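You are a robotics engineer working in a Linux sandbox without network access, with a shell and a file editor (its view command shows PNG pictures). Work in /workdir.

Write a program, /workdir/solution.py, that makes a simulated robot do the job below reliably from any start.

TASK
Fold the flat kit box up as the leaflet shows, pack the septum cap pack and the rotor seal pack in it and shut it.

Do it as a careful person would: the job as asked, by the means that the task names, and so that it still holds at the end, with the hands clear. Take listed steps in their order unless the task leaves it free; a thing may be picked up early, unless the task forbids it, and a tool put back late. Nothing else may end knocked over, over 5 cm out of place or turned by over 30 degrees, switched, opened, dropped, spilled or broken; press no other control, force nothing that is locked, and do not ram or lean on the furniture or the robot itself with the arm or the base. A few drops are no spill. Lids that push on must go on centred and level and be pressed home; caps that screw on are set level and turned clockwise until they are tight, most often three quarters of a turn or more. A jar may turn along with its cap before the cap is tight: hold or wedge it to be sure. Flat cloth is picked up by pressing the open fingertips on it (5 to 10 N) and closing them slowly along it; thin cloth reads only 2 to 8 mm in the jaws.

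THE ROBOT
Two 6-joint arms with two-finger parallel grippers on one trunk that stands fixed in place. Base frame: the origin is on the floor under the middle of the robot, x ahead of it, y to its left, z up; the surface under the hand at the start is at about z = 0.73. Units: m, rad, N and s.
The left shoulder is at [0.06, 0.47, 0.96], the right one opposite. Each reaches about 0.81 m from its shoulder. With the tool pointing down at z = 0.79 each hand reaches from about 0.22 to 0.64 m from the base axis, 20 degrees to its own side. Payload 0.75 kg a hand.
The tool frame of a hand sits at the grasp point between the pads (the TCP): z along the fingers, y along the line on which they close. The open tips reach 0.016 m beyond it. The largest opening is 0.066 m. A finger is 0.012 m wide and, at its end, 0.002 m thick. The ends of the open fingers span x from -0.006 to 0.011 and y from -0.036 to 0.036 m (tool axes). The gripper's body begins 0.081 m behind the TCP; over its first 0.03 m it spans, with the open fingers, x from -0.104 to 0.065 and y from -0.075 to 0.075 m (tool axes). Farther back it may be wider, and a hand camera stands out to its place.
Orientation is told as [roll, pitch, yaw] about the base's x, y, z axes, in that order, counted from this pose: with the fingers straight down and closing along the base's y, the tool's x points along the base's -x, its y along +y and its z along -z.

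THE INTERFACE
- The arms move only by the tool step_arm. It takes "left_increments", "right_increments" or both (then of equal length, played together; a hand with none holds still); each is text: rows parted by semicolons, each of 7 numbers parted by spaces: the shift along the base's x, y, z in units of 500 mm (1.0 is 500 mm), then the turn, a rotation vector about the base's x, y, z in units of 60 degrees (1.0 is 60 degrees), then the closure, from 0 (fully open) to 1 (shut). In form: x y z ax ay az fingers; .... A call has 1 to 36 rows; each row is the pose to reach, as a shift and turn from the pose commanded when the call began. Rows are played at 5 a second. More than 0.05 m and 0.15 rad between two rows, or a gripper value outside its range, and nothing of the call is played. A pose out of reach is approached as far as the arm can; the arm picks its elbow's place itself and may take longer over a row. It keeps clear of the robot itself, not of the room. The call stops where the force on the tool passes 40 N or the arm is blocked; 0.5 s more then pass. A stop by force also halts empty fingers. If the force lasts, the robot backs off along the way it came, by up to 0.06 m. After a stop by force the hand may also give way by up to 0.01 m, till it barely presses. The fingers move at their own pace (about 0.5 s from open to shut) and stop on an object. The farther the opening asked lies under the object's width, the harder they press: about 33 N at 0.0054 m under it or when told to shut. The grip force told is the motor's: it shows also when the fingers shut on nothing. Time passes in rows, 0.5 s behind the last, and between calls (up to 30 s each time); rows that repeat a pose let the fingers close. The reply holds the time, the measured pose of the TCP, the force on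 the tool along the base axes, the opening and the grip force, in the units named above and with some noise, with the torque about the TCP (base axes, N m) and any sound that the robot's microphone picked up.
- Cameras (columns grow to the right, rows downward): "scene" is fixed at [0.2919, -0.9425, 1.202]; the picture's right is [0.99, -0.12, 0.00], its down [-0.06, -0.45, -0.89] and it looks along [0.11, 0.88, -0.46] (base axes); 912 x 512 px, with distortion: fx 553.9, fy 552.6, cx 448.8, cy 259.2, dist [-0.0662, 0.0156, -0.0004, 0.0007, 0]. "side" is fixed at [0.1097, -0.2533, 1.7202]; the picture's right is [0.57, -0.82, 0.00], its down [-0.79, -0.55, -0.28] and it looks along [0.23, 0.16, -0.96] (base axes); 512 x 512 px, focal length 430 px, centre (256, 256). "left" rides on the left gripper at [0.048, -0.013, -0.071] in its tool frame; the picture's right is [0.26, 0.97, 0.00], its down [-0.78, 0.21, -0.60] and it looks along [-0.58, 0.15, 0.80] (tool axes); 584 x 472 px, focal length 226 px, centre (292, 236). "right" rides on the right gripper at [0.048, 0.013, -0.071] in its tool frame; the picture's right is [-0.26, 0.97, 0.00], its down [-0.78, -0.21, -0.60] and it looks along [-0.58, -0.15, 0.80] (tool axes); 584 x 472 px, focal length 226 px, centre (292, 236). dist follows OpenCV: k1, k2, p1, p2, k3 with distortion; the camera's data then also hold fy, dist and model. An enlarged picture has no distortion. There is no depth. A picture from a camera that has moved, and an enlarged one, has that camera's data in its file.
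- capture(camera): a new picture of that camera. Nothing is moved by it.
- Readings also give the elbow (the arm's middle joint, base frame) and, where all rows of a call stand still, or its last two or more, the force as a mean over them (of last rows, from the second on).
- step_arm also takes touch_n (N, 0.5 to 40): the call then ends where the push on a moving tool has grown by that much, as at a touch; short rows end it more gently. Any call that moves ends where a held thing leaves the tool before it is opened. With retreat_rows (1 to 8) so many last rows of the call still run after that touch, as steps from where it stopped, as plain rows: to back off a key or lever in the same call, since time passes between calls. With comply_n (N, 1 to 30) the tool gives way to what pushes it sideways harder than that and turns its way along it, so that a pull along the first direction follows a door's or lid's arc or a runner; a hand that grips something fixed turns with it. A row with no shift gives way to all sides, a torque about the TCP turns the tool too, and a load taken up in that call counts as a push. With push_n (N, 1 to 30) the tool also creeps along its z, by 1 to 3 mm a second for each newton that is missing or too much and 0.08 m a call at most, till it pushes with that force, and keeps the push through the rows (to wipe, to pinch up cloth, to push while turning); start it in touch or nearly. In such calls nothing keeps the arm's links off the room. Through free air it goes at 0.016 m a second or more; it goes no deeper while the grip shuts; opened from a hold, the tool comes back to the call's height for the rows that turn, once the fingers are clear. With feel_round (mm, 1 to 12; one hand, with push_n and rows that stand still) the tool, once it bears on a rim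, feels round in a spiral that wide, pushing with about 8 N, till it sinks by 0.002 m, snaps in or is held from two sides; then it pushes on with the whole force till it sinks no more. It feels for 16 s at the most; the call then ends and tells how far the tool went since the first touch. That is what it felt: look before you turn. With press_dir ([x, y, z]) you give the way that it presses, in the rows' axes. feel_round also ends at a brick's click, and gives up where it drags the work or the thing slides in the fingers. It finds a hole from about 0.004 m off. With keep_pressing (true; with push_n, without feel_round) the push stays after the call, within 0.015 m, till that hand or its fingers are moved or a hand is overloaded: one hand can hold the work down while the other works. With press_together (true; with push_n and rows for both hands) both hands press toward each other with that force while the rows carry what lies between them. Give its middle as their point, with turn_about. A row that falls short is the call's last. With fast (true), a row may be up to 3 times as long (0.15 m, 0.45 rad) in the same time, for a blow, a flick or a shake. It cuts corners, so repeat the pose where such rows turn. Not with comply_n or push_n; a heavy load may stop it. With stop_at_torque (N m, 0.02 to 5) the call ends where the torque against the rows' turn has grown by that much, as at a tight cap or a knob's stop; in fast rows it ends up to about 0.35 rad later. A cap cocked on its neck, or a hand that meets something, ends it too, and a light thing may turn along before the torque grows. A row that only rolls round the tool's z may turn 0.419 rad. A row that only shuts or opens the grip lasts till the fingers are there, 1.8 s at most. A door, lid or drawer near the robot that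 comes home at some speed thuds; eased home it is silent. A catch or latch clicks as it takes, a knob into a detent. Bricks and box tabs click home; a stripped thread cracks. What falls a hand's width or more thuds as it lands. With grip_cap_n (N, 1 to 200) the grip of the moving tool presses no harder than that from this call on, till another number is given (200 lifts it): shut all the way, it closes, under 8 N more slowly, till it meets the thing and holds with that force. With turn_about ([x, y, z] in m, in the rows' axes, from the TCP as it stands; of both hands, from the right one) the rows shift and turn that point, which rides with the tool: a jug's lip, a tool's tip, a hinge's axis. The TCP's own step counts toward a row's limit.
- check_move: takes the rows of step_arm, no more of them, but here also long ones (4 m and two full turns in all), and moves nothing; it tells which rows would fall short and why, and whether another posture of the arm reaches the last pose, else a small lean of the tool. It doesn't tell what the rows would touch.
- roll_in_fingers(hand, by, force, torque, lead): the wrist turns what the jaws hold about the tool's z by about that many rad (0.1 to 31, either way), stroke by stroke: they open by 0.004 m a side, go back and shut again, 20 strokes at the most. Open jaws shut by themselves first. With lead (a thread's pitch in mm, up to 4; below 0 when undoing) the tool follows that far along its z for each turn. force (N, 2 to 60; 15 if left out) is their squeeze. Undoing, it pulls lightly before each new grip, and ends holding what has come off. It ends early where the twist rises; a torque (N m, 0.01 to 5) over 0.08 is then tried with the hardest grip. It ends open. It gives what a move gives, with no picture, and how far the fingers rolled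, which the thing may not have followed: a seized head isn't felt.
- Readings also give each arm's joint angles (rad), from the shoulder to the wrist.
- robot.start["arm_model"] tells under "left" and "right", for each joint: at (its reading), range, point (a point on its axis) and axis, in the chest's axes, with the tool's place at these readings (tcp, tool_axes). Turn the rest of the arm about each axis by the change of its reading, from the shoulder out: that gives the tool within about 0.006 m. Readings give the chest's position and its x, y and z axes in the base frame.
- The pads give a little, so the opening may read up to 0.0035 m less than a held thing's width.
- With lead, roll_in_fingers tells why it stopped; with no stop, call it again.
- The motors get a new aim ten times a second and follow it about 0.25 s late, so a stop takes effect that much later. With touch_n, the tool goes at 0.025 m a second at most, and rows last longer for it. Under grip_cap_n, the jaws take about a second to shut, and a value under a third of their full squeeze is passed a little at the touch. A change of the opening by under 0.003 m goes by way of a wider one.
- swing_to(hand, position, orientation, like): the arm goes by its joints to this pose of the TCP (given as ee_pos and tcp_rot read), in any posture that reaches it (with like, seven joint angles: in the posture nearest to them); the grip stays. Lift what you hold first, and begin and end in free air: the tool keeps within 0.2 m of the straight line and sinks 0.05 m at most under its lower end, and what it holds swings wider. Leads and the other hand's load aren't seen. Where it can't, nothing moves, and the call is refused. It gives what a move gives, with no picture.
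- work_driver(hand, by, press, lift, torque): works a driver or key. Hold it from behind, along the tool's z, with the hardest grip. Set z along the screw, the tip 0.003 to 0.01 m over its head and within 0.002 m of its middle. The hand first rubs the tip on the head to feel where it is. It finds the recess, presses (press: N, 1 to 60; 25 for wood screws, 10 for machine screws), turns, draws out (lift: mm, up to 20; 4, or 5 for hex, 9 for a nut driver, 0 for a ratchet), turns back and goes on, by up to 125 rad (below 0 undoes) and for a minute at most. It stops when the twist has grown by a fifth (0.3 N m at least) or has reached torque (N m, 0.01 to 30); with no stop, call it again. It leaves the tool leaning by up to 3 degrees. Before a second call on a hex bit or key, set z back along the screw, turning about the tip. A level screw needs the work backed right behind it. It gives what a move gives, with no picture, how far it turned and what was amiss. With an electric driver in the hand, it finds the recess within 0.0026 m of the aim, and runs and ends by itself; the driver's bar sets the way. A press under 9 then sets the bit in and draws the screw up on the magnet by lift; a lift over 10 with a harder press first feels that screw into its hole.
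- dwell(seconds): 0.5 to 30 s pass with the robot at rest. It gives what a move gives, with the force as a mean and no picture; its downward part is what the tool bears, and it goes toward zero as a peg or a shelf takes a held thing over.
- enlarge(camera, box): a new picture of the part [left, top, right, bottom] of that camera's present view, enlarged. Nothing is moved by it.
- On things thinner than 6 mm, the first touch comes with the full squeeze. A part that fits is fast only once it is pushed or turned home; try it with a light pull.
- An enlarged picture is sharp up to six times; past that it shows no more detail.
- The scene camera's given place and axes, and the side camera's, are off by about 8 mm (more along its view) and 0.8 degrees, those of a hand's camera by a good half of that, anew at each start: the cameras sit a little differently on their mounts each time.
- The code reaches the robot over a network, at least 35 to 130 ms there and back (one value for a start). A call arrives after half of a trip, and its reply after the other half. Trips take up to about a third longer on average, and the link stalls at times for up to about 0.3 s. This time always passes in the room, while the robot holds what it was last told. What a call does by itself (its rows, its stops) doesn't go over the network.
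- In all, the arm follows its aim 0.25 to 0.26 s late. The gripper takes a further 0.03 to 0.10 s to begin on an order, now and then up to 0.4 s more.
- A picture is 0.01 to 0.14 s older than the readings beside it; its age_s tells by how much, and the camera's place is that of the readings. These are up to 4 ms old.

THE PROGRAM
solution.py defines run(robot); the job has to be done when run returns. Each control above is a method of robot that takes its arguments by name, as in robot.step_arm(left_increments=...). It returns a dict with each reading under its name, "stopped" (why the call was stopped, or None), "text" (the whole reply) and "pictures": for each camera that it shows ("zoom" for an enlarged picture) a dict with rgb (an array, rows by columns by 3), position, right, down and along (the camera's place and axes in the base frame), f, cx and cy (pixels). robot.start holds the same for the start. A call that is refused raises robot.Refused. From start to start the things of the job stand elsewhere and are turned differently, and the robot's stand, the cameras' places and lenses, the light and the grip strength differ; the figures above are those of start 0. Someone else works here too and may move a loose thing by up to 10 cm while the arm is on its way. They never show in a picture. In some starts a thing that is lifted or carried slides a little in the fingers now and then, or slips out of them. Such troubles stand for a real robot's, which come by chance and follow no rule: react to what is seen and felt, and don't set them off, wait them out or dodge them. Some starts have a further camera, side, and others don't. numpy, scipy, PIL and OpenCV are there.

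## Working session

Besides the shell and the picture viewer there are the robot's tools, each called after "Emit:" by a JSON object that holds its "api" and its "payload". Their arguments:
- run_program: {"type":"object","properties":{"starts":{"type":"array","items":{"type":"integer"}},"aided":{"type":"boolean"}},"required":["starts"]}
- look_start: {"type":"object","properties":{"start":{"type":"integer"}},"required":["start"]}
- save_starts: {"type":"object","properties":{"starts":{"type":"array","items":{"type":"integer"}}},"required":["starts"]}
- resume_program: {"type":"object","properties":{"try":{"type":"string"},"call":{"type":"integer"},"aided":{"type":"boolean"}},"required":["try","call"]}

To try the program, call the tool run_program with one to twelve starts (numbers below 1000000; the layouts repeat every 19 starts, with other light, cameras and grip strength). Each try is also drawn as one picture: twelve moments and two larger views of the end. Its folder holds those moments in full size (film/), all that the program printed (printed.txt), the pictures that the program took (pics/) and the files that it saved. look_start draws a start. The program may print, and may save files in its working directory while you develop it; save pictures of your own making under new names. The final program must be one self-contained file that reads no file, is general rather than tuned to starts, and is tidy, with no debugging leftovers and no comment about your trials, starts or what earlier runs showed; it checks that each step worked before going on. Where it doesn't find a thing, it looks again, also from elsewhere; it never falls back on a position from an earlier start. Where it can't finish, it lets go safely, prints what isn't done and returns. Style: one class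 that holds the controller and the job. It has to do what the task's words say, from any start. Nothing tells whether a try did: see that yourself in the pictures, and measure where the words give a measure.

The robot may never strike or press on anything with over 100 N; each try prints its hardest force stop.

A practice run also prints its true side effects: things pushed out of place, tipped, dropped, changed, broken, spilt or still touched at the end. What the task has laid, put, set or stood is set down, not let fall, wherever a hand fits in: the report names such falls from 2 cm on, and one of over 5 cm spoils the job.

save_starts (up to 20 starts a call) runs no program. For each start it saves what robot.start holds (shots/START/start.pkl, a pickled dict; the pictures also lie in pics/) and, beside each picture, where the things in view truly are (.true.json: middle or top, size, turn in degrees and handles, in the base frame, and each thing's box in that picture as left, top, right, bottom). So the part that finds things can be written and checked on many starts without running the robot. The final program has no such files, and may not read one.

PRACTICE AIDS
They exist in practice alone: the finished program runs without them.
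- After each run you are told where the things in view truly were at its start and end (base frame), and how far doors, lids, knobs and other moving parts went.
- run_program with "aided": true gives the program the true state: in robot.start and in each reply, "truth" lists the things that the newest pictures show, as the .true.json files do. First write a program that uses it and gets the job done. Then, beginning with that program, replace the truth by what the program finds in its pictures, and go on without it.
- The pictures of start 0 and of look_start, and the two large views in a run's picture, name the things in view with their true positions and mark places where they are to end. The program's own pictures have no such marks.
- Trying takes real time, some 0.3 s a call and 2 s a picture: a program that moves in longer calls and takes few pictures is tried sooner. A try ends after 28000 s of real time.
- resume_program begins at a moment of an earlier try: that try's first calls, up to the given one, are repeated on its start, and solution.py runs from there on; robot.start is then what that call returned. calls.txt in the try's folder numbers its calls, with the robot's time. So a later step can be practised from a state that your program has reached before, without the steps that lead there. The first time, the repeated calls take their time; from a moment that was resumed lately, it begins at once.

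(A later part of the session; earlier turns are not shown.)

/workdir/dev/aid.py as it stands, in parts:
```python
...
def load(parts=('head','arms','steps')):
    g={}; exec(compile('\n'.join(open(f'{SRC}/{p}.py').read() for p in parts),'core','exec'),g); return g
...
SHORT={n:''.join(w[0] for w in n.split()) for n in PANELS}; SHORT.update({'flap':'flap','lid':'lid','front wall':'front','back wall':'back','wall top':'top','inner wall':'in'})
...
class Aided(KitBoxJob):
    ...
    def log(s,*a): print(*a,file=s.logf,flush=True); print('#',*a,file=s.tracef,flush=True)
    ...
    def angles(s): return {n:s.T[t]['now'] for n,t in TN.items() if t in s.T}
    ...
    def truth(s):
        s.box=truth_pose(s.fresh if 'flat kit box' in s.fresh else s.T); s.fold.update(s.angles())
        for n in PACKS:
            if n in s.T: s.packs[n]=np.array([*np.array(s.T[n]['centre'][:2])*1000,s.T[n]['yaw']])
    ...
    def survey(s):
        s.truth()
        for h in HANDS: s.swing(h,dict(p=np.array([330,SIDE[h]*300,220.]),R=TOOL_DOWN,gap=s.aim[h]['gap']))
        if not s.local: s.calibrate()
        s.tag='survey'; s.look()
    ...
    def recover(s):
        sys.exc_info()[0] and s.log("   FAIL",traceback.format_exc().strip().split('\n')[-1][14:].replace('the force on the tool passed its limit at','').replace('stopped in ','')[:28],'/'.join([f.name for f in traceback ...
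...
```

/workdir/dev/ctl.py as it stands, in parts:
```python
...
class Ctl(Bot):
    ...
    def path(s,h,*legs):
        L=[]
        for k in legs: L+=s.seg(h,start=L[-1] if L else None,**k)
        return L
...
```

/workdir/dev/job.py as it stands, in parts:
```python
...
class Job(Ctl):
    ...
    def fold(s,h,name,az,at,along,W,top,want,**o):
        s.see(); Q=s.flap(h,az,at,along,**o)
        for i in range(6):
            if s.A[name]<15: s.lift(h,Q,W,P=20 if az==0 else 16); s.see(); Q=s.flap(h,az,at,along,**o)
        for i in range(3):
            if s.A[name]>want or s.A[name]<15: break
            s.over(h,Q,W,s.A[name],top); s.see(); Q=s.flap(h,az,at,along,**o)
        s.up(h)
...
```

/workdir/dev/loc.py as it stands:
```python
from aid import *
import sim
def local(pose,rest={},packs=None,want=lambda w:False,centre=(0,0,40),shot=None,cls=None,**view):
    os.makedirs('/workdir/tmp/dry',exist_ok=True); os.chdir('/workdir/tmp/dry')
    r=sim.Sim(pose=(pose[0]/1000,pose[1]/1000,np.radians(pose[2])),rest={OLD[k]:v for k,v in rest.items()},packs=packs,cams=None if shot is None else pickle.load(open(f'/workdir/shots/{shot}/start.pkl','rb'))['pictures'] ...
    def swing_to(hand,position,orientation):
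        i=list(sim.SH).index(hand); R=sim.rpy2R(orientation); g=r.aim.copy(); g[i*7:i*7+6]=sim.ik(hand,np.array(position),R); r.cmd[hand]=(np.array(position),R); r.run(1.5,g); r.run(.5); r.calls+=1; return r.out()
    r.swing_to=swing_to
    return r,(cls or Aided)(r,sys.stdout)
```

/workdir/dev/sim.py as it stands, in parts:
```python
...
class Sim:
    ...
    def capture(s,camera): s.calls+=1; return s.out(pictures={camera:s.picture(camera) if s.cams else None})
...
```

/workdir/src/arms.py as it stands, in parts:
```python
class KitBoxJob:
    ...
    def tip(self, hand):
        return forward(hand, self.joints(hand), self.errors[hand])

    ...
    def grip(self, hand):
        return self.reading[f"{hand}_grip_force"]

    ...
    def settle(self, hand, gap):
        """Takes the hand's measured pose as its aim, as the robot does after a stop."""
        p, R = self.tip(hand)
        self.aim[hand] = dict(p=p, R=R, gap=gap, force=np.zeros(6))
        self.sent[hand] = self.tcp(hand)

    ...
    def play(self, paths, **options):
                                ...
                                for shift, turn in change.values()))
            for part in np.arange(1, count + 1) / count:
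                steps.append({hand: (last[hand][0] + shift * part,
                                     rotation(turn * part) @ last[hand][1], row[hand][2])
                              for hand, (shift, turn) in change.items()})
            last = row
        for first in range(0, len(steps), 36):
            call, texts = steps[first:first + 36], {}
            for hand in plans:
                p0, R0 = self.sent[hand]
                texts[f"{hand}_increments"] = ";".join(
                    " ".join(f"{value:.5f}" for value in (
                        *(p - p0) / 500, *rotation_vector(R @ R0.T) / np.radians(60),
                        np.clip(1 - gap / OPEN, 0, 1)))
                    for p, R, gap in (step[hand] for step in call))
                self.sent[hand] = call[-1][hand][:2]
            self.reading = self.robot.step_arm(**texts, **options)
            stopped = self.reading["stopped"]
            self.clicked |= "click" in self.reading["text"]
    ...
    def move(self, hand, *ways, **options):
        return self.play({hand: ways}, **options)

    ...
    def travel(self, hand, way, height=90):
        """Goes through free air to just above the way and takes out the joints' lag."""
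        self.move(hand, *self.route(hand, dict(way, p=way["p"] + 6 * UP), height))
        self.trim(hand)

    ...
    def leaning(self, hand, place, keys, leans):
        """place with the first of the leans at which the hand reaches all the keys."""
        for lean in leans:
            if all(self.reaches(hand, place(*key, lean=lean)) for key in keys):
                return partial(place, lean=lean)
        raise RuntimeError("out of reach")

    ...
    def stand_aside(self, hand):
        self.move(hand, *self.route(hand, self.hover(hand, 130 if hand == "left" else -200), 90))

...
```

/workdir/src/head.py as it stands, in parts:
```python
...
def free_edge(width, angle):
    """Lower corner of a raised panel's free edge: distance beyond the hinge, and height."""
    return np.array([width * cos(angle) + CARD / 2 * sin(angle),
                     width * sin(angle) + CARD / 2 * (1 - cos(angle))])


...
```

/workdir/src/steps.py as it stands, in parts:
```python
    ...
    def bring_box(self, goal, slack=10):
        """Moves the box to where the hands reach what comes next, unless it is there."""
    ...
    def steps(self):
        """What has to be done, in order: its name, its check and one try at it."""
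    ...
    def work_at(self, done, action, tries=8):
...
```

```bash
cd /workdir; cat dev/exp.py; python - <<'E'
p='src/arms.py'; s=open(p).read()
s=s.replace('''                for hand in plans:
                    self.settle(hand, self.width(hand))
''','''                for hand in HANDS if stopped else plans:
                    self.settle(hand, self.width(hand))
                    self.holding.pop(hand, None)
''')
open(p,'w').write(s)
E
cat > dev/exp.py <<'E'
from aid import *
class Exp(Aided):
    record=False
    def probe(s,hand,panel,skim,cap,press,top=9):
        width=WIDTH[panel]; gap=min(OPEN,width+22); inner=width+4-gap
        at=s.leaning(hand,partial(s.across,hand,panel,finger=-1),[(inner,CARD,gap,-4),(inner,CARD,gap-12,38)],range(0,35,5))
        s.travel(hand,at(inner,CARD+1,gap,skim),20)
        s.move(hand,at(inner,CARD,gap,skim,speed=30),at(inner,CARD,gap,skim,push=press)); F0=s.load(hand)
        s.move(hand,at(inner,CARD,gap-4,skim,order=0,push=press),dict(rows=3),grip_cap_n=cap)
        w0=s.width(hand); behind=w0-width; rl=lambda:np.degrees(np.arcsin(s.tip(hand)[1][2,1]*np.sign(s.tip(hand)[1][:,1]@out)))
        out=at(1,0,0,0)["p"]-at(0,0,0,0)["p"]
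        L=f'{SHORT[panel]} skim{skim} cap{cap} P{press} F{F0:.0f},{s.load(hand):.0f} w{w0:.1f} r{rl():.1f} z{s.tip(hand)[0][2]:.1f} a{s.angles()[panel]:.1f}:'
        inner=(s.tip(hand)[0]-at(0,0,0,0)["p"])@out-s.width(hand)/2-1; ways=[]
        for angle in (2,5,top):
            u,z=free_edge(width,angle)+[behind,-CARD]; roll=np.degrees(np.arctan2(z,u))
            ways.append(at(inner,CARD+1.5*sin(roll),np.hypot(u,z),roll,order=0,push=press))
        s.move(hand,*ways); L+=f' r{rl():.1f} F{s.load(hand):.0f} g{s.grip(hand):.0f}'
        for i in range(4):
            L+=f' {s.angles()[panel]:.1f}/{s.width(hand):.1f}'
            if s.angles()[panel]<1 or s.angles()[panel]>14 or i==3: break
            s.move(hand,dict(rows=1))
        s.log(L); p=s.aim[hand]['p']
        s.move(hand,dict(p=p+3*UP,gap=s.width(hand),force=np.zeros(6),rows=3),dict(p=p+8*UP,gap=OPEN),dict(p=p+20*UP),grip_cap_n=200)
        s.fresh={}; s.robot.capture(camera='scene'); s.truth()
    def go(s):
        s.survey(); g=s.steps()
        for i in range(2): n,done,act=next(g); s.work_at(done,act,3)
        for panel in ('far side','near side'):
            s.bring_box((355,-70,0) if panel=='far side' else (402,-70,-5)); s.stand_aside('left')
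            for skim,cap,press in [(-2.3,8,18),(-3.3,8,18),(-1.3,8,18),(-4.3,8,18),(-3.3,5,18),(-3.3,8,12),(-3.3,12,18),(-2.3,12,18),(-3.3,16,18)]:
                try: s.probe('right',panel,skim,cap,press)
                except RuntimeError: s.recover(); s.truth()
                if s.fold[panel]>4: break
E
cat > solution.py <<'E'
import sys,os
sys.path.insert(0,'/workdir/dev')
from exp import *
def run(robot):
    s=Exp(robot); s.go()
E
cd dev; cat > t6.py <<'E'
from loc import *
from exp import Exp
r,s=local((355,-70,0),packs=((.47,.18,1.57),(.58,.18,0)),cls=Exp); s.go()
E
python t6.py 2>&1 | tail -22
```

```text
from aid import *
import glob
class Exp(Aided):
    record=False
    def begin(s,run='048'):
        s.truth(); s.st=os.getcwd().split('start')[-1]
        s.errors=pickle.load(open(glob.glob(f'/workdir/runs/{run}_start{s.st}/looks.pkl')[0],'rb'))[-1]['errors']
        for h in HANDS: s.settle(h,OPEN); s.swing(h,dict(p=np.array([330,SIDE[h]*300,220.]),R=TOOL_DOWN,gap=OPEN))
    def look(s):
        s.fresh={}; s.robot.capture(camera='scene')
        if 'side' in s.raw.start['pictures']: s.robot.capture(camera='side')
        s.truth()
    def ang(s,p): return s.angles().get(p,np.nan)
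4 t=8 survey:  [355. -70.  -0.]
fs skim-2.3 cap8 P18 F21,15 w61.1 r-2.1 z1.8 a1.0: r4.4 F15 g8 9.3/60.0 9.4/59.0 9.4/58.2 9.3/57.4
fs skim-3.3 cap8 P18 F20,14 w53.8 r-2.5 z1.7 a0.5: r4.9 F14 g8 8.8/52.3 8.7/51.4 8.6/50.6 8.4/49.7
fs skim-1.3 cap8 P18 F19,15 w60.7 r-1.2 z2.2 a1.0: r4.4 F15 g8 8.1/59.1 8.1/58.2 7.9/57.4 7.8/56.6
fs skim-4.3 cap8 P18 F21,14 w45.9 r-3.1 z1.5 a0.4: r5.8 F15 g8 8.7/44.2 8.4/43.2 7.9/42.1 7.3/41.1
fs skim-3.3 cap5 P18 F20,14 w54.3 r-2.7 z1.6 a0.5: r4.8 F15 g5 9.0/53.4 9.0/52.8 8.8/52.3 8.7/51.7
fs skim-3.3 cap8 P12 F14,9 w52.8 r-2.6 z1.7 a0.7: r5.0 F9 g8 9.2/51.3 9.2/50.4 9.1/48.5 8.7/45.4
fs skim-3.3 cap12 P18 F20,14 w52.4 r-2.6 z1.7 a0.9: r5.1 F15 g12 9.3/50.3 9.4/49.0 9.3/47.8 9.3/46.7
fs skim-2.3 cap12 P18 F20,16 w59.7 r-2.2 z1.7 a0.8: r4.5 F15 g12 9.2/57.5 9.3/56.1 9.3/54.7 9.3/53.4
fs skim-3.3 cap16 P18 F20,16 w51.1 r-2.5 z1.7 a1.3: r5.3 F14 g16 9.3/44.7 9.3/42.5 8.9/40.3 8.1/38.1
97 t=109 survey:  [395. -71.  -4.]
ns skim-2.3 cap8 P18 F20,20 w60.4 r-2.3 z1.5 a0.2: r4.3 F19 g8 8.6/58.8 8.6/57.9 8.5/57.0 8.4/56.1
ns skim-3.3 cap8 P18 F21,23 w50.9 r-3.0 z1.5 a0.2: r5.0 F19 g8 8.6/49.7 8.5/48.9 8.3/48.0 8.2/47.6
ns skim-1.3 cap8 P18 F24,21 w60.3 r-1.4 z2.0 a0.6: r4.3 F19 g8 7.7/58.7 7.8/57.8 7.7/56.9 7.6/56.0
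ns skim-4.3 cap8 P18 F23,25 w39.8 r-3.6 z1.5 a0.2: r6.3 F20 g8 8.2/38.5 7.3/37.8 6.8/37.1 0.1/-0.8
ns skim-3.3 cap5 P18 F22,23 w51.9 r-3.0 z1.5 a0.3: r4.9 F20 g5 8.7/50.9 8.7/50.3 8.6/49.7 8.5/49.1
ns skim-3.3 cap8 P12 F19,16 w50.3 r-3.0 z1.5 a0.2: r5.1 F13 g8 8.6/48.7 8.5/47.7 8.4/47.0 8.3/46.4
ns skim-3.3 cap12 P18 F22,23 w50.3 r-2.9 z1.5 a0.3: r5.1 F19 g12 8.6/48.0 8.6/46.9 8.5/45.9 8.1/44.4
ns skim-2.3 cap12 P18 F24,22 w59.6 r-2.4 z1.5 a0.6: r4.4 F20 g12 9.1/57.2 9.2/55.8 9.2/54.4 9.2/53.1
ns skim-3.3 cap16 P18 F21,22 w49.2 r-2.9 z1.5 a0.3: r5.3 F18 g16 8.5/45.9 8.2/43.6 7.9/41.6 7.4/39.6
```

Emit:
{"api": "run_program", "payload": {"starts": [1,3,5,6,13], "aided": true}}

```text
start 1: the program ran to its end; ended at 334 s after 234 calls; force stops 0; side effects: none; picture: runs/054_start1/film.png
truly, at the start (base frame, m): flat kit box middle [0.268, -0.072, 0.731], turned -156.0 degrees; septum cap pack middle [0.282, 0.207, 0.742], turned -74.0 degrees; flat kit box inside top [0.269, -0.073, 0.733], turned -156.0 degrees; rotor seal pack middle [0.413, 0.157, 0.741], turned -144.0 degrees; flat kit box left side middle [0.365, -0.03, 0.731], turned to -0.0 degrees (shut 90.0, open 0.0); flat kit box left back ear middle [0.403, -0.117, 0.731], turned to 0.0 degrees (shut 90.0, open 0.0); flat kit box back wall middle [0.307, -0.16, 0.731], turned to -0.0 degrees (shut 90.0, open 0.0); flat kit box left front ear middle [0.326, 0.06, 0.731], turned to -0.0 degrees (shut 90.0, open 0.0); flat kit box front wall middle [0.23, 0.016, 0.731], turned to -0.0 degrees (shut 90.0, open 0.0); flat kit box left lid wing middle [0.431, -0.207, 0.731], turned to 0.0 degrees (shut 90.0, open 0.0); flat kit box wall top middle [0.219, 0.041, 0.731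], turned to -0.0 degrees (shut 90.0, open 0.0); flat kit box lid middle [0.343, -0.243, 0.731], turned to 0.0 degrees (shut 90.0, open 0.0); flat kit box right side middle [0.172, -0.114, 0.731], turned to 0.0 degrees (shut 90.0, open 0.0); flat kit box right back ear middle [0.21, -0.201, 0.731], turned to 0.0 degrees (shut 90.0, open 0.0); flat kit box inner wall middle [0.208, 0.066, 0.731], turned to 0.0 degrees (shut 90.0, open 0.0); flat kit box right front ear middle [0.133, -0.025, 0.731], turned to -0.0 degrees (shut 90.0, open 0.0)
truly, at the end (base frame, m): flat kit box middle [0.38, -0.083, 0.732], turned 176.0 degrees; septum cap pack middle [0.577, 0.182, 0.742], turned 0.0 degrees; flat kit box inside top [0.38, -0.085, 0.733], turned 176.0 degrees; rotor seal pack middle [0.473, 0.179, 0.741], turned -35.0 degrees; flat kit box lid middle [0.366, -0.269, 0.732], turned to 0.1 degrees (shut 90.0, open 0.0); flat kit box lid flap middle [0.36, -0.355, 0.732], turned to 0.5 degrees (shut 90.0, open 0.0); flat kit box right lid wing middle [0.271, -0.265, 0.732], turned to 0.4 degrees (shut 90.0, open 0.0); flat kit box back wall middle [0.373, -0.179, 0.732], turned to -0.1 degrees (shut 90.0, open 0.0); flat kit box left lid wing middle [0.461, -0.279, 0.732], turned to 1.1 degrees (shut 90.0, open 0.0); flat kit box right back ear middle [0.268, -0.17, 0.732], turned to 0.3 degrees (shut 90.0, open 0.0); flat kit box left back ear middle [0.478, -0.186, 0.732], turned to 0.5 degrees (shut 90.0, open 0.0); leaflet middle [0.61, -0.239, 0.863], turned -103.0 degrees; flat kit box right side middle [0.275, -0.076, 0.732], turned to 0.2 degrees (shut 90.0, open 0.0); flat kit box inner wall middle [0.391, 0.066, 0.732], turned to 0.3 degrees (shut 90.0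, open 0.0); flat kit box left side middle [0.486, -0.091, 0.732], turned to 0.4 degrees (shut 90.0, open 0.0); flat kit box wall top middle [0.389, 0.039, 0.732], turned to -0.3 degrees (shut 90.0, open 0.0)
truly, parts that move: flat kit box left side turns from 90 (shut) to 0 (open) degrees: -0 at the start, -0 to 9.7 on the way, 0.4 at the end; flat kit box left back ear turns from 90 (shut) to 0 (open) degrees: 0 at the start, 0 to 0.5 on the way, 0.5 at the end; flat kit box back wall turns from 90 (shut) to 0 (open) degrees: -0 at the start, -0.1 to 0.2 on the way, -0.1 at the end; flat kit box left front ear turns from 90 (shut) to 0 (open) degrees: -0 at the start, -0 to 0.3 on the way, 0.3 at the end; flat kit box front wall turns from 90 (shut) to 0 (open) degrees: -0 at the start, -0 to 0.4 on the way, -0 at the end; flat kit box left lid wing turns from 90 (shut) to 0 (open) degrees: 0 at the start, 0 to 1.1 on the way, 1.1 at the end; flat kit box wall top turns from 90 (shut) to 0 (open) degrees: -0 at the start, -0.3 to -0 on the way, -0.3 at the end; flat kit box lid turns from 90 (shut) to 0 (open) degrees: 0 at the start, -0.2 to 0.1 on the way, 0.1 at the end

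start 3: the program crashed; ended at 228 s after 142 calls; force stops 1, the hardest at 40 N; side effects: kit box inner is still touched; kit box lid is still touched; picture: runs/054_start3/film.png
truly, at the start (base frame, m): flat kit box middle [0.435, -0.11, 0.731], turned -158.0 degrees; septum cap pack middle [0.421, 0.172, 0.742], turned -133.0 degrees; flat kit box inside top [0.436, -0.112, 0.733], turned -158.0 degrees; rotor seal pack middle [0.609, 0.12, 0.741], turned -55.0 degrees; flat kit box inner wall middle [0.379, 0.029, 0.731], turned to 0.0 degrees (shut 90.0, open 0.0); flat kit box right side middle [0.338, -0.15, 0.731], turned to -0.0 degrees (shut 90.0, open 0.0); flat kit box wall top middle [0.389, 0.004, 0.731], turned to -0.0 degrees (shut 90.0, open 0.0); flat kit box right front ear middle [0.301, -0.059, 0.731], turned to -0.0 degrees (shut 90.0, open 0.0); flat kit box right back ear middle [0.374, -0.238, 0.731], turned to 0.0 degrees (shut 90.0, open 0.0); flat kit box left front ear middle [0.497, 0.02, 0.731], turned to -0.0 degrees (shut 90.0, open 0.0); flat kit box front wall middle [0.399, -0.021, 0.731], turned to -0.0 degrees (shut 90.0, open 0.0); flat kit box back wall middle [0.471, -0.199, 0.731], turned to -0.0 degrees (shut 90.0, open 0.0); flat kit box right lid wing middle [0.419, -0.321, 0.731], turned to 0.0 degrees (shut 90.0, open 0.0); flat kit box lid middle [0.506, -0.283, 0.731], turned to -0.0 degrees (shut 90.0, open 0.0); flat kit box left side middle [0.533, -0.07, 0.731], turned to -0.0 degrees (shut 90.0, open 0.0); flat kit box left back ear middle [0.569, -0.158, 0.731], turned to 0.0 degrees (shut 90.0, open 0.0)
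truly, at the end (base frame, m): flat kit box middle [0.319, -0.11, 0.732], turned -177.0 degrees; septum cap pack middle [0.474, 0.178, 0.742], turned 90.0 degrees; flat kit box inside top [0.319, -0.112, 0.733], turned -177.0 degrees; rotor seal pack middle [0.609, 0.12, 0.741], turned -55.0 degrees; flat kit box inner wall middle [0.312, 0.04, 0.731], turned to 0.2 degrees (shut 90.0, open 0.0); flat kit box lid middle [0.327, -0.297, 0.731], turned to 0.1 degrees (shut 90.0, open 0.0); flat kit box wall top middle [0.313, 0.013, 0.732], turned to -0.1 degrees (shut 90.0, open 0.0); flat kit box front wall middle [0.314, -0.015, 0.732], turned to -0.0 degrees (shut 90.0, open 0.0); flat kit box back wall middle [0.323, -0.206, 0.732], turned to -0.1 degrees (shut 90.0, open 0.0); flat kit box left lid wing middle [0.422, -0.295, 0.732], turned to 0.3 degrees (shut 90.0, open 0.0); flat kit box right lid wing middle [0.232, -0.304, 0.732], turned to 0.3 degrees (shut 90.0, open 0.0); flat kit box lid flap middle [0.331, -0.382, 0.732], turned to 0.4 degrees (shut 90.0, open 0.0); flat kit box left front ear middle [0.42, -0.008, 0.732], turned to 0.2 degrees (shut 90.0, open 0.0); flat kit box right front ear middle [0.209, -0.018, 0.732], turned to 0.2 degrees (shut 90.0, open 0.0); flat kit box left back ear middle [0.428, -0.201, 0.732], turned to 0.4 degrees (shut 90.0, open 0.0); flat kit box right back ear middle [0.218, -0.21, 0.732], turned to 0.2 degrees (shut 90.0, open 0.0)
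truly, parts that move: flat kit box inner wall turns from 90 (shut) to 0 (open) degrees: 0 at the start, 0 to 0.2 on the way, 0.2 at the end; flat kit box right side turns from 90 (shut) to 0 (open) degrees: -0 at the start, -0 to 0.3 on the way, 0.2 at the end; flat kit box wall top turns from 90 (shut) to 0 (open) degrees: -0 at the start, -0.1 to -0 on the way, -0.1 at the end; flat kit box right front ear turns from 90 (shut) to 0 (open) degrees: -0 at the start, -0 to 0.2 on the way, 0.2 at the end; flat kit box right back ear turns from 90 (shut) to 0 (open) degrees: 0 at the start, 0 to 0.2 on the way, 0.2 at the end; flat kit box left front ear turns from 90 (shut) to 0 (open) degrees: -0 at the start, -0 to 0.2 on the way, 0.2 at the end; flat kit box front wall turns from 90 (shut) to 0 (open) degrees: -0 at the start, -0 to 0.5 on the way, -0 at the end; flat kit box back wall turns from 90 (shut) to 0 (open) degrees: -0 at the start, -0.1 to 0.2 on the way, -0.1 at the end
Traceback (most recent call last):
  File "solution.py", line 5, in run
    s=Exp(robot); s.go()
                  ~~~~^^
  File "/workdir/dev/exp.py", line 29, in go
    s.bring_box((355,-70,0) if panel=='far side' else (402,-70,-5)); s.stand_aside('left')
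    ~~~~~~~~~~~^^^^^^^^^^^^^^^^^^^^^^^^^^^^^^^^^^^^^^^^^^^^^^^^^^^^
  File "core", line 414, in bring_box
  File "core", line 448, in slide_box
  File "core", line 453, in drag
  File "/workdir/dev/aid.py", line 48, in play
    try: return super().play(paths,**o)
                ~~~~~~~~~~~~^^^^^^^^^^^
  File "core", line 310, in play
RuntimeError: stopped in row 3 (right hand): the force on the tool passed its limit at 40 N (the readings are from after the stop); the commanded pose is now the measured one

start 5: the program crashed; ended at 233 s after 146 calls; force stops 1, the hardest at 40 N; side effects: kit box inner is still touched; kit box lid is still touched; picture: runs/054_start5/film.png
truly, at the start (base frame, m): flat kit box middle [0.384, -0.14, 0.731], turned -175.0 degrees; septum cap pack middle [0.327, 0.1, 0.742], turned 64.0 degrees; flat kit box inside top [0.384, -0.141, 0.733], turned -175.0 degrees; rotor seal pack middle [0.436, 0.144, 0.741], turned 30.0 degrees; flat kit box inner wall middle [0.37, 0.01, 0.731], turned to 0.0 degrees (shut 90.0, open 0.0); flat kit box back wall middle [0.393, -0.235, 0.731], turned to -0.0 degrees (shut 90.0, open 0.0); flat kit box wall top middle [0.373, -0.017, 0.731], turned to -0.0 degrees (shut 90.0, open 0.0); flat kit box right back ear middle [0.288, -0.244, 0.731], turned to 0.0 degrees (shut 90.0, open 0.0); flat kit box right side middle [0.279, -0.149, 0.731], turned to -0.0 degrees (shut 90.0, open 0.0); flat kit box front wall middle [0.375, -0.044, 0.731], turned to -0.0 degrees (shut 90.0, open 0.0); flat kit box left front ear middle [0.48, -0.033, 0.731], turned to -0.0 degrees (shut 90.0, open 0.0); flat kit box left back ear middle [0.498, -0.225, 0.731], turned to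 0.0 degrees (shut 90.0, open 0.0); flat kit box left side middle [0.489, -0.13, 0.731], turned to -0.0 degrees (shut 90.0, open 0.0); flat kit box lid middle [0.402, -0.325, 0.731], turned to -0.0 degrees (shut 90.0, open 0.0); flat kit box right lid wing middle [0.307, -0.337, 0.731], turned to 0.0 degrees (shut 90.0, open 0.0); flat kit box right front ear middle [0.27, -0.052, 0.731], turned to -0.0 degrees (shut 90.0, open 0.0)
truly, at the end (base frame, m): flat kit box middle [0.323, -0.108, 0.732], turned 179.0 degrees; septum cap pack middle [0.574, 0.181, 0.742], turned 0.0 degrees; flat kit box inside top [0.323, -0.11, 0.733], turned 179.0 degrees; rotor seal pack middle [0.467, 0.184, 0.741], turned -35.0 degrees; flat kit box inner wall middle [0.326, 0.042, 0.731], turned to 0.2 degrees (shut 90.0, open 0.0); flat kit box lid middle [0.319, -0.295, 0.731], turned to 0.0 degrees (shut 90.0, open 0.0); flat kit box wall top middle [0.326, 0.015, 0.732], turned to -0.2 degrees (shut 90.0, open 0.0); flat kit box front wall middle [0.325, -0.013, 0.732], turned to 0.0 degrees (shut 90.0, open 0.0); flat kit box back wall middle [0.321, -0.204, 0.731], turned to -0.0 degrees (shut 90.0, open 0.0); flat kit box left lid wing middle [0.414, -0.3, 0.732], turned to 0.4 degrees (shut 90.0, open 0.0); flat kit box lid flap middle [0.318, -0.381, 0.732], turned to 0.5 degrees (shut 90.0, open 0.0); flat kit box right lid wing middle [0.224, -0.296, 0.732], turned to 0.3 degrees (shut 90.0, open 0.0); flat kit box left front ear middle [0.431, -0.013, 0.732], turned to 0.4 degrees (shut 90.0, open 0.0); flat kit box right front ear middle [0.22, -0.009, 0.732], turned to 0.3 degrees (shut 90.0, open 0.0); flat kit box left back ear middle [0.427, -0.206, 0.732], turned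 to 0.4 degrees (shut 90.0, open 0.0); flat kit box right back ear middle [0.216, -0.201, 0.732], turned to 0.3 degrees (shut 90.0, open 0.0)
truly, parts that move: flat kit box inner wall turns from 90 (shut) to 0 (open) degrees: 0 at the start, 0 to 0.2 on the way, 0.2 at the end; flat kit box back wall turns from 90 (shut) to 0 (open) degrees: -0 at the start, -0.1 to 0.2 on the way, -0 at the end; flat kit box wall top turns from 90 (shut) to 0 (open) degrees: -0 at the start, -0.2 to -0 on the way, -0.2 at the end; flat kit box right back ear turns from 90 (shut) to 0 (open) degrees: 0 at the start, 0 to 0.3 on the way, 0.3 at the end; flat kit box right side turns from 90 (shut) to 0 (open) degrees: -0 at the start, -0 to 0.2 on the way, 0.2 at the end; flat kit box front wall turns from 90 (shut) to 0 (open) degrees: -0 at the start, -0 to 0.5 on the way, 0 at the end; flat kit box left front ear turns from 90 (shut) to 0 (open) degrees: -0 at the start, -0 to 0.5 on the way, 0.4 at the end; flat kit box left back ear turns from 90 (shut) to 0 (open) degrees: 0 at the start, 0 to 0.4 on the way, 0.4 at the end
Traceback (most recent call last):
  File "solution.py", line 5, in run
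    s=Exp(robot); s.go()
                  ~~~~^^
  File "/workdir/dev/exp.py", line 29, in go
    s.bring_box((355,-70,0) if panel=='far side' else (402,-70,-5)); s.stand_aside('left')
    ~~~~~~~~~~~^^^^^^^^^^^^^^^^^^^^^^^^^^^^^^^^^^^^^^^^^^^^^^^^^^^^
  File "core", line 414, in bring_box
  File "core", line 448, in slide_box
  File "core", line 453, in drag
  File "/workdir/dev/aid.py", line 48, in play
    try: return super().play(paths,**o)
                ~~~~~~~~~~~~^^^^^^^^^^^
  File "core", line 310, in play
RuntimeError: stopped in row 4 (right hand): the force on the tool passed its limit at 40 N (the readings are from after the stop); the commanded pose is now the measured one

start 6: the program crashed; ended at 270 s after 163 calls; force stops 1, the hardest at 40 N; side effects: kit box inner is still touched; kit box lid is still touched; picture: runs/054_start6/film.png
truly, at the start (base frame, m): flat kit box middle [0.45, -0.219, 0.731], turned -172.0 degrees; septum cap pack middle [0.371, 0.101, 0.742], turned 8.0 degrees; flat kit box inside top [0.45, -0.221, 0.733], turned -172.0 degrees; rotor seal pack middle [0.567, 0.024, 0.741], turned 174.0 degrees; flat kit box back wall middle [0.463, -0.314, 0.731], turned to -0.0 degrees (shut 90.0, open 0.0); flat kit box lid middle [0.476, -0.403, 0.731], turned to -0.0 degrees (shut 90.0, open 0.0); flat kit box right back ear middle [0.359, -0.328, 0.731], turned to 0.0 degrees (shut 90.0, open 0.0); flat kit box left back ear middle [0.568, -0.298, 0.731], turned to 0.0 degrees (shut 90.0, open 0.0); flat kit box right lid wing middle [0.382, -0.42, 0.731], turned to 0.0 degrees (shut 90.0, open 0.0); flat kit box left lid wing middle [0.571, -0.393, 0.731], turned to 0.0 degrees (shut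 90.0, open 0.0); flat kit box right side middle [0.345, -0.234, 0.731], turned to -0.0 degrees (shut 90.0, open 0.0); flat kit box left side middle [0.554, -0.204, 0.731], turned to -0.0 degrees (shut 90.0, open 0.0); flat kit box inner wall middle [0.429, -0.07, 0.731], turned to 0.0 degrees (shut 90.0, open 0.0); flat kit box lid flap middle [0.488, -0.489, 0.731], turned to 0.0 degrees (shut 90.0, open 0.0); leaflet middle [0.734, -0.268, 0.863], turned -75.0 degrees; flat kit box front wall middle [0.436, -0.124, 0.731], turned to -0.0 degrees (shut 90.0, open 0.0)
truly, at the end (base frame, m): flat kit box middle [0.323, -0.11, 0.732], turned 179.0 degrees; septum cap pack middle [0.474, 0.178, 0.742], turned 86.0 degrees; flat kit box inside top [0.322, -0.112, 0.733], turned 179.0 degrees; rotor seal pack middle [0.566, 0.184, 0.741], turned 0.0 degrees; flat kit box inner wall middle [0.324, 0.04, 0.731], turned to 0.3 degrees (shut 90.0, open 0.0); flat kit box lid middle [0.32, -0.296, 0.731], turned to 0.1 degrees (shut 90.0, open 0.0); flat kit box wall top middle [0.324, 0.013, 0.731], turned to -0.2 degrees (shut 90.0, open 0.0); flat kit box front wall middle [0.324, -0.014, 0.732], turned to -0.0 degrees (shut 90.0, open 0.0); flat kit box back wall middle [0.321, -0.206, 0.732], turned to -0.1 degrees (shut 90.0, open 0.0); flat kit box left lid wing middle [0.415, -0.301, 0.732], turned to 0.5 degrees (shut 90.0, open 0.0); flat kit box lid flap middle [0.319, -0.382, 0.732], turned to 0.7 degrees (shut 90.0, open 0.0); flat kit box right lid wing middle [0.225, -0.298, 0.732], turned to 0.5 degrees (shut 90.0, open 0.0); flat kit box left front ear middle [0.429, -0.014, 0.732], turned to 0.6 degrees (shut 90.0, open 0.0); flat kit box right front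 ear middle [0.218, -0.011, 0.732], turned to 0.3 degrees (shut 90.0, open 0.0); flat kit box left back ear middle [0.427, -0.207, 0.732], turned to 0.2 degrees (shut 90.0, open 0.0); flat kit box right back ear middle [0.216, -0.204, 0.732], turned to 0.3 degrees (shut 90.0, open 0.0)
truly, parts that move: flat kit box back wall turns from 90 (shut) to 0 (open) degrees: -0 at the start, -0.1 to 0.3 on the way, -0.1 at the end; flat kit box lid turns from 90 (shut) to 0 (open) degrees: -0 at the start, -0.3 to 0.1 on the way, 0.1 at the end; flat kit box right back ear turns from 90 (shut) to 0 (open) degrees: 0 at the start, 0 to 0.3 on the way, 0.3 at the end; flat kit box left back ear turns from 90 (shut) to 0 (open) degrees: 0 at the start, 0 to 0.2 on the way, 0.2 at the end; flat kit box right lid wing turns from 90 (shut) to 0 (open) degrees: 0 at the start, 0 to 0.5 on the way, 0.5 at the end; flat kit box left lid wing turns from 90 (shut) to 0 (open) degrees: 0 at the start, 0 to 0.6 on the way, 0.5 at the end; flat kit box right side turns from 90 (shut) to 0 (open) degrees: -0 at the start, -0 to 0.2 on the way, 0.2 at the end; flat kit box left side turns from 90 (shut) to 0 (open) degrees: -0 at the start, -0 to 10 on the way, 0.1 at the end
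Traceback (most recent call last):
  File "solution.py", line 5, in run
    s=Exp(robot); s.go()
                  ~~~~^^
  File "/workdir/dev/exp.py", line 29, in go
    s.bring_box((355,-70,0) if panel=='far side' else (402,-70,-5)); s.stand_aside('left')
    ~~~~~~~~~~~^^^^^^^^^^^^^^^^^^^^^^^^^^^^^^^^^^^^^^^^^^^^^^^^^^^^
  File "core", line 414, in bring_box
  File "core", line 448, in slide_box
  File "core", line 453, in drag
  File "/workdir/dev/aid.py", line 48, in play
    try: return super().play(paths,**o)
                ~~~~~~~~~~~~^^^^^^^^^^^
  File "core", line 310, in play
RuntimeError: stopped in row 4 (right hand): the force on the tool passed its limit at 40 N (the readings are from after the stop); the commanded pose is now the measured one

start 13: the program crashed; ended at 194 s after 133 calls; force stops 1, the hardest at 40 N; side effects: kit box inner is still touched; kit box lid is still touched; picture: runs/054_start13/film.png
truly, at the start (base frame, m): flat kit box middle [0.404, -0.046, 0.731], turned 150.0 degrees; septum cap pack middle [0.307, 0.26, 0.742], turned 5.0 degrees; flat kit box inside top [0.403, -0.047, 0.733], turned 150.0 degrees; rotor seal pack middle [0.509, 0.184, 0.741], turned 24.0 degrees; flat kit box back wall middle [0.356, -0.129, 0.731], turned to -0.0 degrees (shut 90.0, open 0.0); flat kit box right back ear middle [0.265, -0.076, 0.731], turned to 0.0 degrees (shut 90.0, open 0.0); flat kit box right side middle [0.312, 0.007, 0.731], turned to -0.0 degrees (shut 90.0, open 0.0); flat kit box lid middle [0.311, -0.207, 0.731], turned to -0.0 degrees (shut 90.0, open 0.0); flat kit box right lid wing middle [0.227, -0.162, 0.731], turned to 0.0 degrees (shut 90.0, open 0.0); flat kit box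 left back ear middle [0.448, -0.181, 0.731], turned to 0.0 degrees (shut 90.0, open 0.0); flat kit box left side middle [0.495, -0.098, 0.731], turned to -0.0 degrees (shut 90.0, open 0.0); flat kit box front wall middle [0.451, 0.037, 0.731], turned to -0.0 degrees (shut 90.0, open 0.0); flat kit box right front ear middle [0.361, 0.091, 0.731], turned to -0.0 degrees (shut 90.0, open 0.0); flat kit box left lid wing middle [0.392, -0.257, 0.731], turned to 0.0 degrees (shut 90.0, open 0.0); flat kit box wall top middle [0.465, 0.061, 0.731], turned to -0.0 degrees (shut 90.0, open 0.0); flat kit box left front ear middle [0.544, -0.014, 0.731], turned to -0.0 degrees (shut 90.0, open 0.0)
truly, at the end (base frame, m): flat kit box middle [0.321, -0.088, 0.732], turned 168.0 degrees; septum cap pack middle [0.307, 0.26, 0.742], turned 5.0 degrees; flat kit box inside top [0.321, -0.09, 0.733], turned 168.0 degrees; rotor seal pack middle [0.509, 0.184, 0.741], turned 24.0 degrees; flat kit box inner wall middle [0.352, 0.059, 0.731], turned to 0.3 degrees (shut 90.0, open 0.0); flat kit box lid middle [0.283, -0.271, 0.731], turned to 0.1 degrees (shut 90.0, open 0.0); flat kit box wall top middle [0.346, 0.032, 0.731], turned to -0.2 degrees (shut 90.0, open 0.0); flat kit box front wall middle [0.341, 0.005, 0.732], turned to -0.0 degrees (shut 90.0, open 0.0); flat kit box back wall middle [0.302, -0.182, 0.732], turned to -0.1 degrees (shut 90.0, open 0.0); flat kit box right lid wing middle [0.19, -0.254, 0.732], turned to 0.2 degrees (shut 90.0, open 0.0); flat kit box left lid wing middle [0.376, -0.293, 0.732], turned to 0.4 degrees (shut 90.0, open 0.0); flat kit box lid flap middle [0.266, -0.355, 0.732], turned to 0.3 degrees (shut 90.0, open 0.0); flat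 kit box left front ear middle [0.445, -0.015, 0.732], turned to 0.4 degrees (shut 90.0, open 0.0); flat kit box right front ear middle [0.238, 0.029, 0.732], turned to 0.1 degrees (shut 90.0, open 0.0); flat kit box right back ear middle [0.199, -0.16, 0.732], turned to 0.1 degrees (shut 90.0, open 0.0); flat kit box left back ear middle [0.405, -0.203, 0.732], turned to 0.7 degrees (shut 90.0, open 0.0)
truly, parts that move: flat kit box back wall turns from 90 (shut) to 0 (open) degrees: -0 at the start, -0.1 to 0.2 on the way, -0.1 at the end; flat kit box right back ear turns from 90 (shut) to 0 (open) degrees: 0 at the start, 0 to 0.1 on the way, 0.1 at the end; flat kit box right side turns from 90 (shut) to 0 (open) degrees: -0 at the start, -0 to 0.2 on the way, 0.2 at the end; flat kit box lid turns from 90 (shut) to 0 (open) degrees: -0 at the start, -0.2 to 0.1 on the way, 0.1 at the end; flat kit box right lid wing turns from 90 (shut) to 0 (open) degrees: 0 at the start, 0 to 0.2 on the way, 0.2 at the end; flat kit box left back ear turns from 90 (shut) to 0 (open) degrees: 0 at the start, 0 to 0.7 on the way, 0.7 at the end; flat kit box left side turns from 90 (shut) to 0 (open) degrees: -0 at the start, -0 to 9.7 on the way, 0 at the end; flat kit box front wall turns from 90 (shut) to 0 (open) degrees: -0 at the start, -0 to 0.5 on the way, -0 at the end
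Traceback (most recent call last):
  File "solution.py", line 5, in run
    s=Exp(robot); s.go()
                  ~~~~^^
  File "/workdir/dev/exp.py", line 29, in go
    s.bring_box((355,-70,0) if panel=='far side' else (402,-70,-5)); s.stand_aside('left')
    ~~~~~~~~~~~^^^^^^^^^^^^^^^^^^^^^^^^^^^^^^^^^^^^^^^^^^^^^^^^^^^^
  File "core", line 414, in bring_box
  File "core", line 448, in slide_box
  File "core", line 453, in drag
  File "/workdir/dev/aid.py", line 48, in play
    try: return super().play(paths,**o)
                ~~~~~~~~~~~~^^^^^^^^^^^
  File "core", line 310, in play
RuntimeError: stopped in row 3 (right hand): the force on the tool passed its limit at 40 N (the readings are from after the stop); the commanded pose is now the measured one
```

```bash
cd /workdir; for d in runs/054_start*; do echo $d; grep "skim\|FAIL" $d/log.txt | cut -c1-120; done
```

```text
runs/054_start1
fs skim-2.3 cap8 P18 F24,19 w61.4 r-1.5 z0.8 a1.0: r4.3 F15 g8 8.7/61.2 8.7/61.2 8.7/61.2 8.7/61.2
fs skim-3.3 cap8 P18 F26,19 w59.2 r-2.3 z0.4 a0.4: r4.6 F18 g8 9.2/59.0 9.3/59.0 9.3/58.5 9.3/58.5
fs skim-1.3 cap8 P18 F27,9 w61.5 r-0.8 z1.0 a0.7: r4.3 F18 g7 5.9/60.7 6.0/60.7 6.0/60.7 6.0/60.7
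fs skim-4.3 cap8 P18 F29,16 w53.5 r-2.9 z-0.0 a0.5: r4.9 F19 g7 9.4/53.1 9.6/53.1 9.6/53.1 9.6/53.1
fs skim-3.3 cap5 P18 F25,17 w57.8 r-2.5 z0.3 a0.1: r4.8 F18 g5 9.3/57.6 9.4/57.6 9.4/57.6 9.5/57.6
fs skim-3.3 cap8 P12 F21,19 w57.1 r-2.7 z-0.1 a0.1: r4.2 F16 g6 8.6/56.9 8.7/56.9 8.7/56.9 8.7/56.9
fs skim-3.3 cap12 P18 F26,12 w56.3 r-2.5 z0.5 a0.4: r4.9 F17 g10 9.1/55.7 9.4/55.8 9.3/55.8 9.3/55.8
fs skim-2.3 cap12 P18 F26,18 w62.6 r-1.7 z0.6 a1.1: r4.5 F17 g10 9.2/62.3 9.2/62.3 9.2/62.3 9.2/62.3
fs skim-3.3 cap16 P18 F25,9 w47.9 r-2.4 z0.3 a1.3: r5.6 F17 g17 9.6/39.2 9.7/39.2 9.7/39.1 9.7/39.1
   FAIL out of reach probe/leaning
   FAIL out of reach probe/leaning
   FAIL out of reach probe/leaning
   FAIL out of reach probe/leaning
   FAIL out of reach probe/leaning
   FAIL out of reach probe/leaning
   FAIL out of reach probe/leaning
   FAIL out of reach probe/leaning
   FAIL out of reach probe/leaning
runs/054_start13
fs skim-2.3 cap8 P18 F24,19 w60.6 r-1.6 z0.6 a0.6: r4.2 F18 g8 8.0/60.4 8.1/60.4 8.1/60.4 8.1/60.4
fs skim-3.3 cap8 P18 F25,9 w59.3 r-2.5 z-0.0 a0.1: r4.4 F19 g8 8.8/58.9 8.8/58.9 8.8/58.9 8.9/58.9
fs skim-1.3 cap8 P18 F26,13 w61.2 r-0.5 z1.6 a1.0: r4.4 F14 g1 0.3/44.7
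fs skim-4.3 cap8 P18 F29,21 w52.3 r-2.9 z-0.0 a0.3: r5.1 F19 g9 9.2/52.0 9.2/52.0 9.2/52.0 9.2/52.0
fs skim-3.3 cap5 P18 F25,18 w58.9 r-2.3 z0.8 a0.2: r4.5 F19 g6 8.8/58.3 8.9/58.3 8.9/58.3 8.9/58.3
fs skim-3.3 cap8 P12 F22,14 w55.4 r-2.6 z0.5 a0.1: r4.7 F15 g6 8.9/55.3 9.1/55.3 9.1/55.3 9.1/55.3
fs skim-3.3 cap12 P18 F31,18 w57.2 r-2.5 z0.1 a0.2: r4.8 F16 g10 9.2/57.1 9.2/57.1 9.2/57.1 9.2/57.1
fs skim-2.3 cap12 P18 F25,19 w61.4 r-1.8 z-0.3 a0.9: r4.2 F17 g10 8.6/61.0 8.6/61.0 8.6/61.0 8.6/61.0
fs skim-3.3 cap16 P18 F32,10 w48.7 r-2.2 z0.3 a1.4: r5.3 F17 g15 9.3/42.1 9.7/41.5 9.7/41.5 9.7/41.5
runs/054_start3
fs skim-2.3 cap8 P18 F28,22 w61.5 r-1.5 z2.0 a0.7: r4.5 F20 g8 8.6/61.2 8.7/61.2 8.7/61.2 8.7/61.2
fs skim-3.3 cap8 P18 F29,21 w60.3 r-2.4 z2.1 a0.6: r4.7 F20 g7 9.6/60.1 9.9/60.1 9.9/60.1 9.9/60.1
fs skim-1.3 cap8 P18 F26,19 w60.2 r-0.7 z2.8 a0.3: r4.0 F16 g2 0.3/37.0
fs skim-4.3 cap8 P18 F32,17 w53.4 r-3.0 z1.8 a0.3: r5.1 F20 g7 9.4/52.9 9.5/52.9 9.5/52.9 9.5/52.9
fs skim-3.3 cap5 P18 F30,20 w60.8 r-2.3 z1.9 a0.6: r4.6 F19 g6 9.5/60.3 9.6/60.3 9.6/60.2 9.6/60.2
fs skim-3.3 cap8 P12 F19,9 w55.5 r-2.7 z1.5 a0.1: r4.8 F15 g7 9.1/55.2 9.3/55.2 9.3/55.2 9.3/55.2
fs skim-3.3 cap12 P18 F25,20 w60.2 r-2.4 z1.5 a0.3: r4.7 F16 g10 9.3/59.7 9.3/59.7 9.2/59.7 9.2/59.7
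fs skim-2.3 cap12 P18 F33,16 w61.7 r-2.2 z2.2 a0.5: r4.4 F12 g10 9.2/61.7 9.2/61.7 9.2/61.7 9.2/61.7
fs skim-3.3 cap16 P18 F30,16 w51.7 r-2.4 z2.6 a1.2: r5.0 F17 g13 9.1/44.8 9.3/44.7 9.3/44.7 9.3/44.7
runs/054_start5
fs skim-2.3 cap8 P18 F26,21 w58.9 r-1.8 z2.3 a0.3: r4.7 F21 g9 8.4/58.6 8.4/58.6 8.4/58.6 8.4/58.6
fs skim-3.3 cap8 P18 F28,20 w56.6 r-2.7 z0.7 a0.1: r4.6 F20 g8 8.8/56.2 9.0/56.2 9.0/56.2 9.0/56.2
fs skim-1.3 cap8 P18 F25,16 w60.8 r-0.8 z2.3 a0.7: r4.0 F16 g0 0.2/45.0
fs skim-4.3 cap8 P18 F25,20 w53.3 r-2.8 z1.8 a0.3: r5.1 F20 g8 9.5/53.0 9.6/53.0 9.6/53.0 9.6/53.0
fs skim-3.3 cap5 P18 F22,14 w55.7 r-2.6 z1.9 a0.3: r4.8 F19 g5 9.3/55.4 9.4/55.4 9.4/55.4 9.4/55.4
fs skim-3.3 cap8 P12 F22,17 w57.3 r-2.6 z1.1 a0.1: r4.5 F16 g7 8.8/57.1 8.9/57.1 8.9/57.1 8.9/57.1
fs skim-3.3 cap12 P18 F32,15 w57.9 r-2.4 z1.1 a0.4: r5.0 F12 g10 9.6/57.6 9.6/57.6 9.6/57.6 9.6/57.6
fs skim-2.3 cap12 P18 F25,19 w59.0 r-1.4 z2.4 a0.5: r4.6 F15 g1 0.6/46.7
fs skim-3.3 cap16 P18 F32,16 w53.6 r-2.3 z1.8 a1.3: r4.8 F17 g13 8.7/45.5 8.9/44.8 8.9/44.8 8.9/44.8
runs/054_start6
fs skim-2.3 cap8 P18 F26,20 w59.8 r-1.2 z2.7 a0.3: r5.0 F19 g6 6.6/59.1 6.7/59.1 6.7/59.1 6.6/59.1
fs skim-3.3 cap8 P18 F30,18 w62.1 r-2.4 z1.8 a0.5: r4.8 F19 g7 9.8/61.7 10.0/61.6 10.0/61.6 10.0/61.6
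fs skim-1.3 cap8 P18 F27,19 w60.2 r-0.5 z3.4 a0.5: r4.2 F16 g1 0.2/39.8
fs skim-4.3 cap8 P18 F33,12 w52.1 r-2.8 z2.0 a0.5: r5.1 F18 g8 9.3/51.9 9.4/51.9 9.4/52.0 9.5/52.0
fs skim-3.3 cap5 P18 F30,20 w59.4 r-2.4 z2.1 a0.2: r4.8 F18 g3 9.4/59.0 9.6/59.0 9.6/59.0 9.5/59.0
fs skim-3.3 cap8 P12 F25,11 w59.5 r-2.5 z1.9 a0.5: r4.8 F15 g6 9.7/59.1 9.8/59.1 9.8/59.1 9.8/59.1
fs skim-3.3 cap12 P18 F33,20 w59.6 r-2.0 z2.9 a0.9: r4.8 F16 g9 9.6/59.4 9.6/59.4 9.6/58.9 9.6/58.9
fs skim-2.3 cap12 P18 F26,13 w59.3 r-1.4 z2.8 a0.5: r5.0 F18 g10 8.4/58.8 0.5/44.7
fs skim-3.3 cap16 P18 F33,17 w54.4 r-2.3 z2.8 a1.4: r5.1 F18 g8 8.3/46.6 8.4/45.2 8.4/45.2 8.4/45.2
```

```bash
cd /workdir; cat > dev/showlook.py <<'E'
# showlook.py RUNDIR:N ... -> tmp/a.png (pictures of recorded looks, one row a look)
import sys,pickle,cv2,numpy as np,glob
rows=[]
for a in sys.argv[1:]:
    d,n=a.split(':'); fs=sorted(glob.glob(f'/workdir/runs/{d}/looks/*.pkl')); f=min(fs,key=lambda f:abs(int(f[-8:-4])-int(n))); L=pickle.load(open(f,'rb'))
    ims=[cv2.imdecode(p['rgb'],1)[...,::-1] for p in L['pics'].values()]
    rows.append(np.hstack([cv2.resize(i,(i.shape[1]*400//i.shape[0],400),interpolation=cv2.INTER_AREA) for i in ims])); print(f,L['tag'],[i.shape for i in ims])
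W=max(r.shape[1] for r in rows); cv2.imwrite('/workdir/tmp/a.png',np.vstack([np.pad(r,((0,0),(0,W-r.shape[1]),(0,0))) for r in rows]))
E
python dev/showlook.py 053_start3:100 053_start1:149 053_start2:116
```

```text
/workdir/runs/053_start3/looks/0100.pkl near side up [(472, 584, 3), (472, 584, 3), (514, 912, 3)]
/workdir/runs/053_start1/looks/0149.pkl near side up [(472, 584, 3), (472, 584, 3), (514, 912, 3)]
/workdir/runs/053_start2/looks/0116.pkl near side up [(472, 584, 3), (472, 584, 3), (514, 912, 3)]
```

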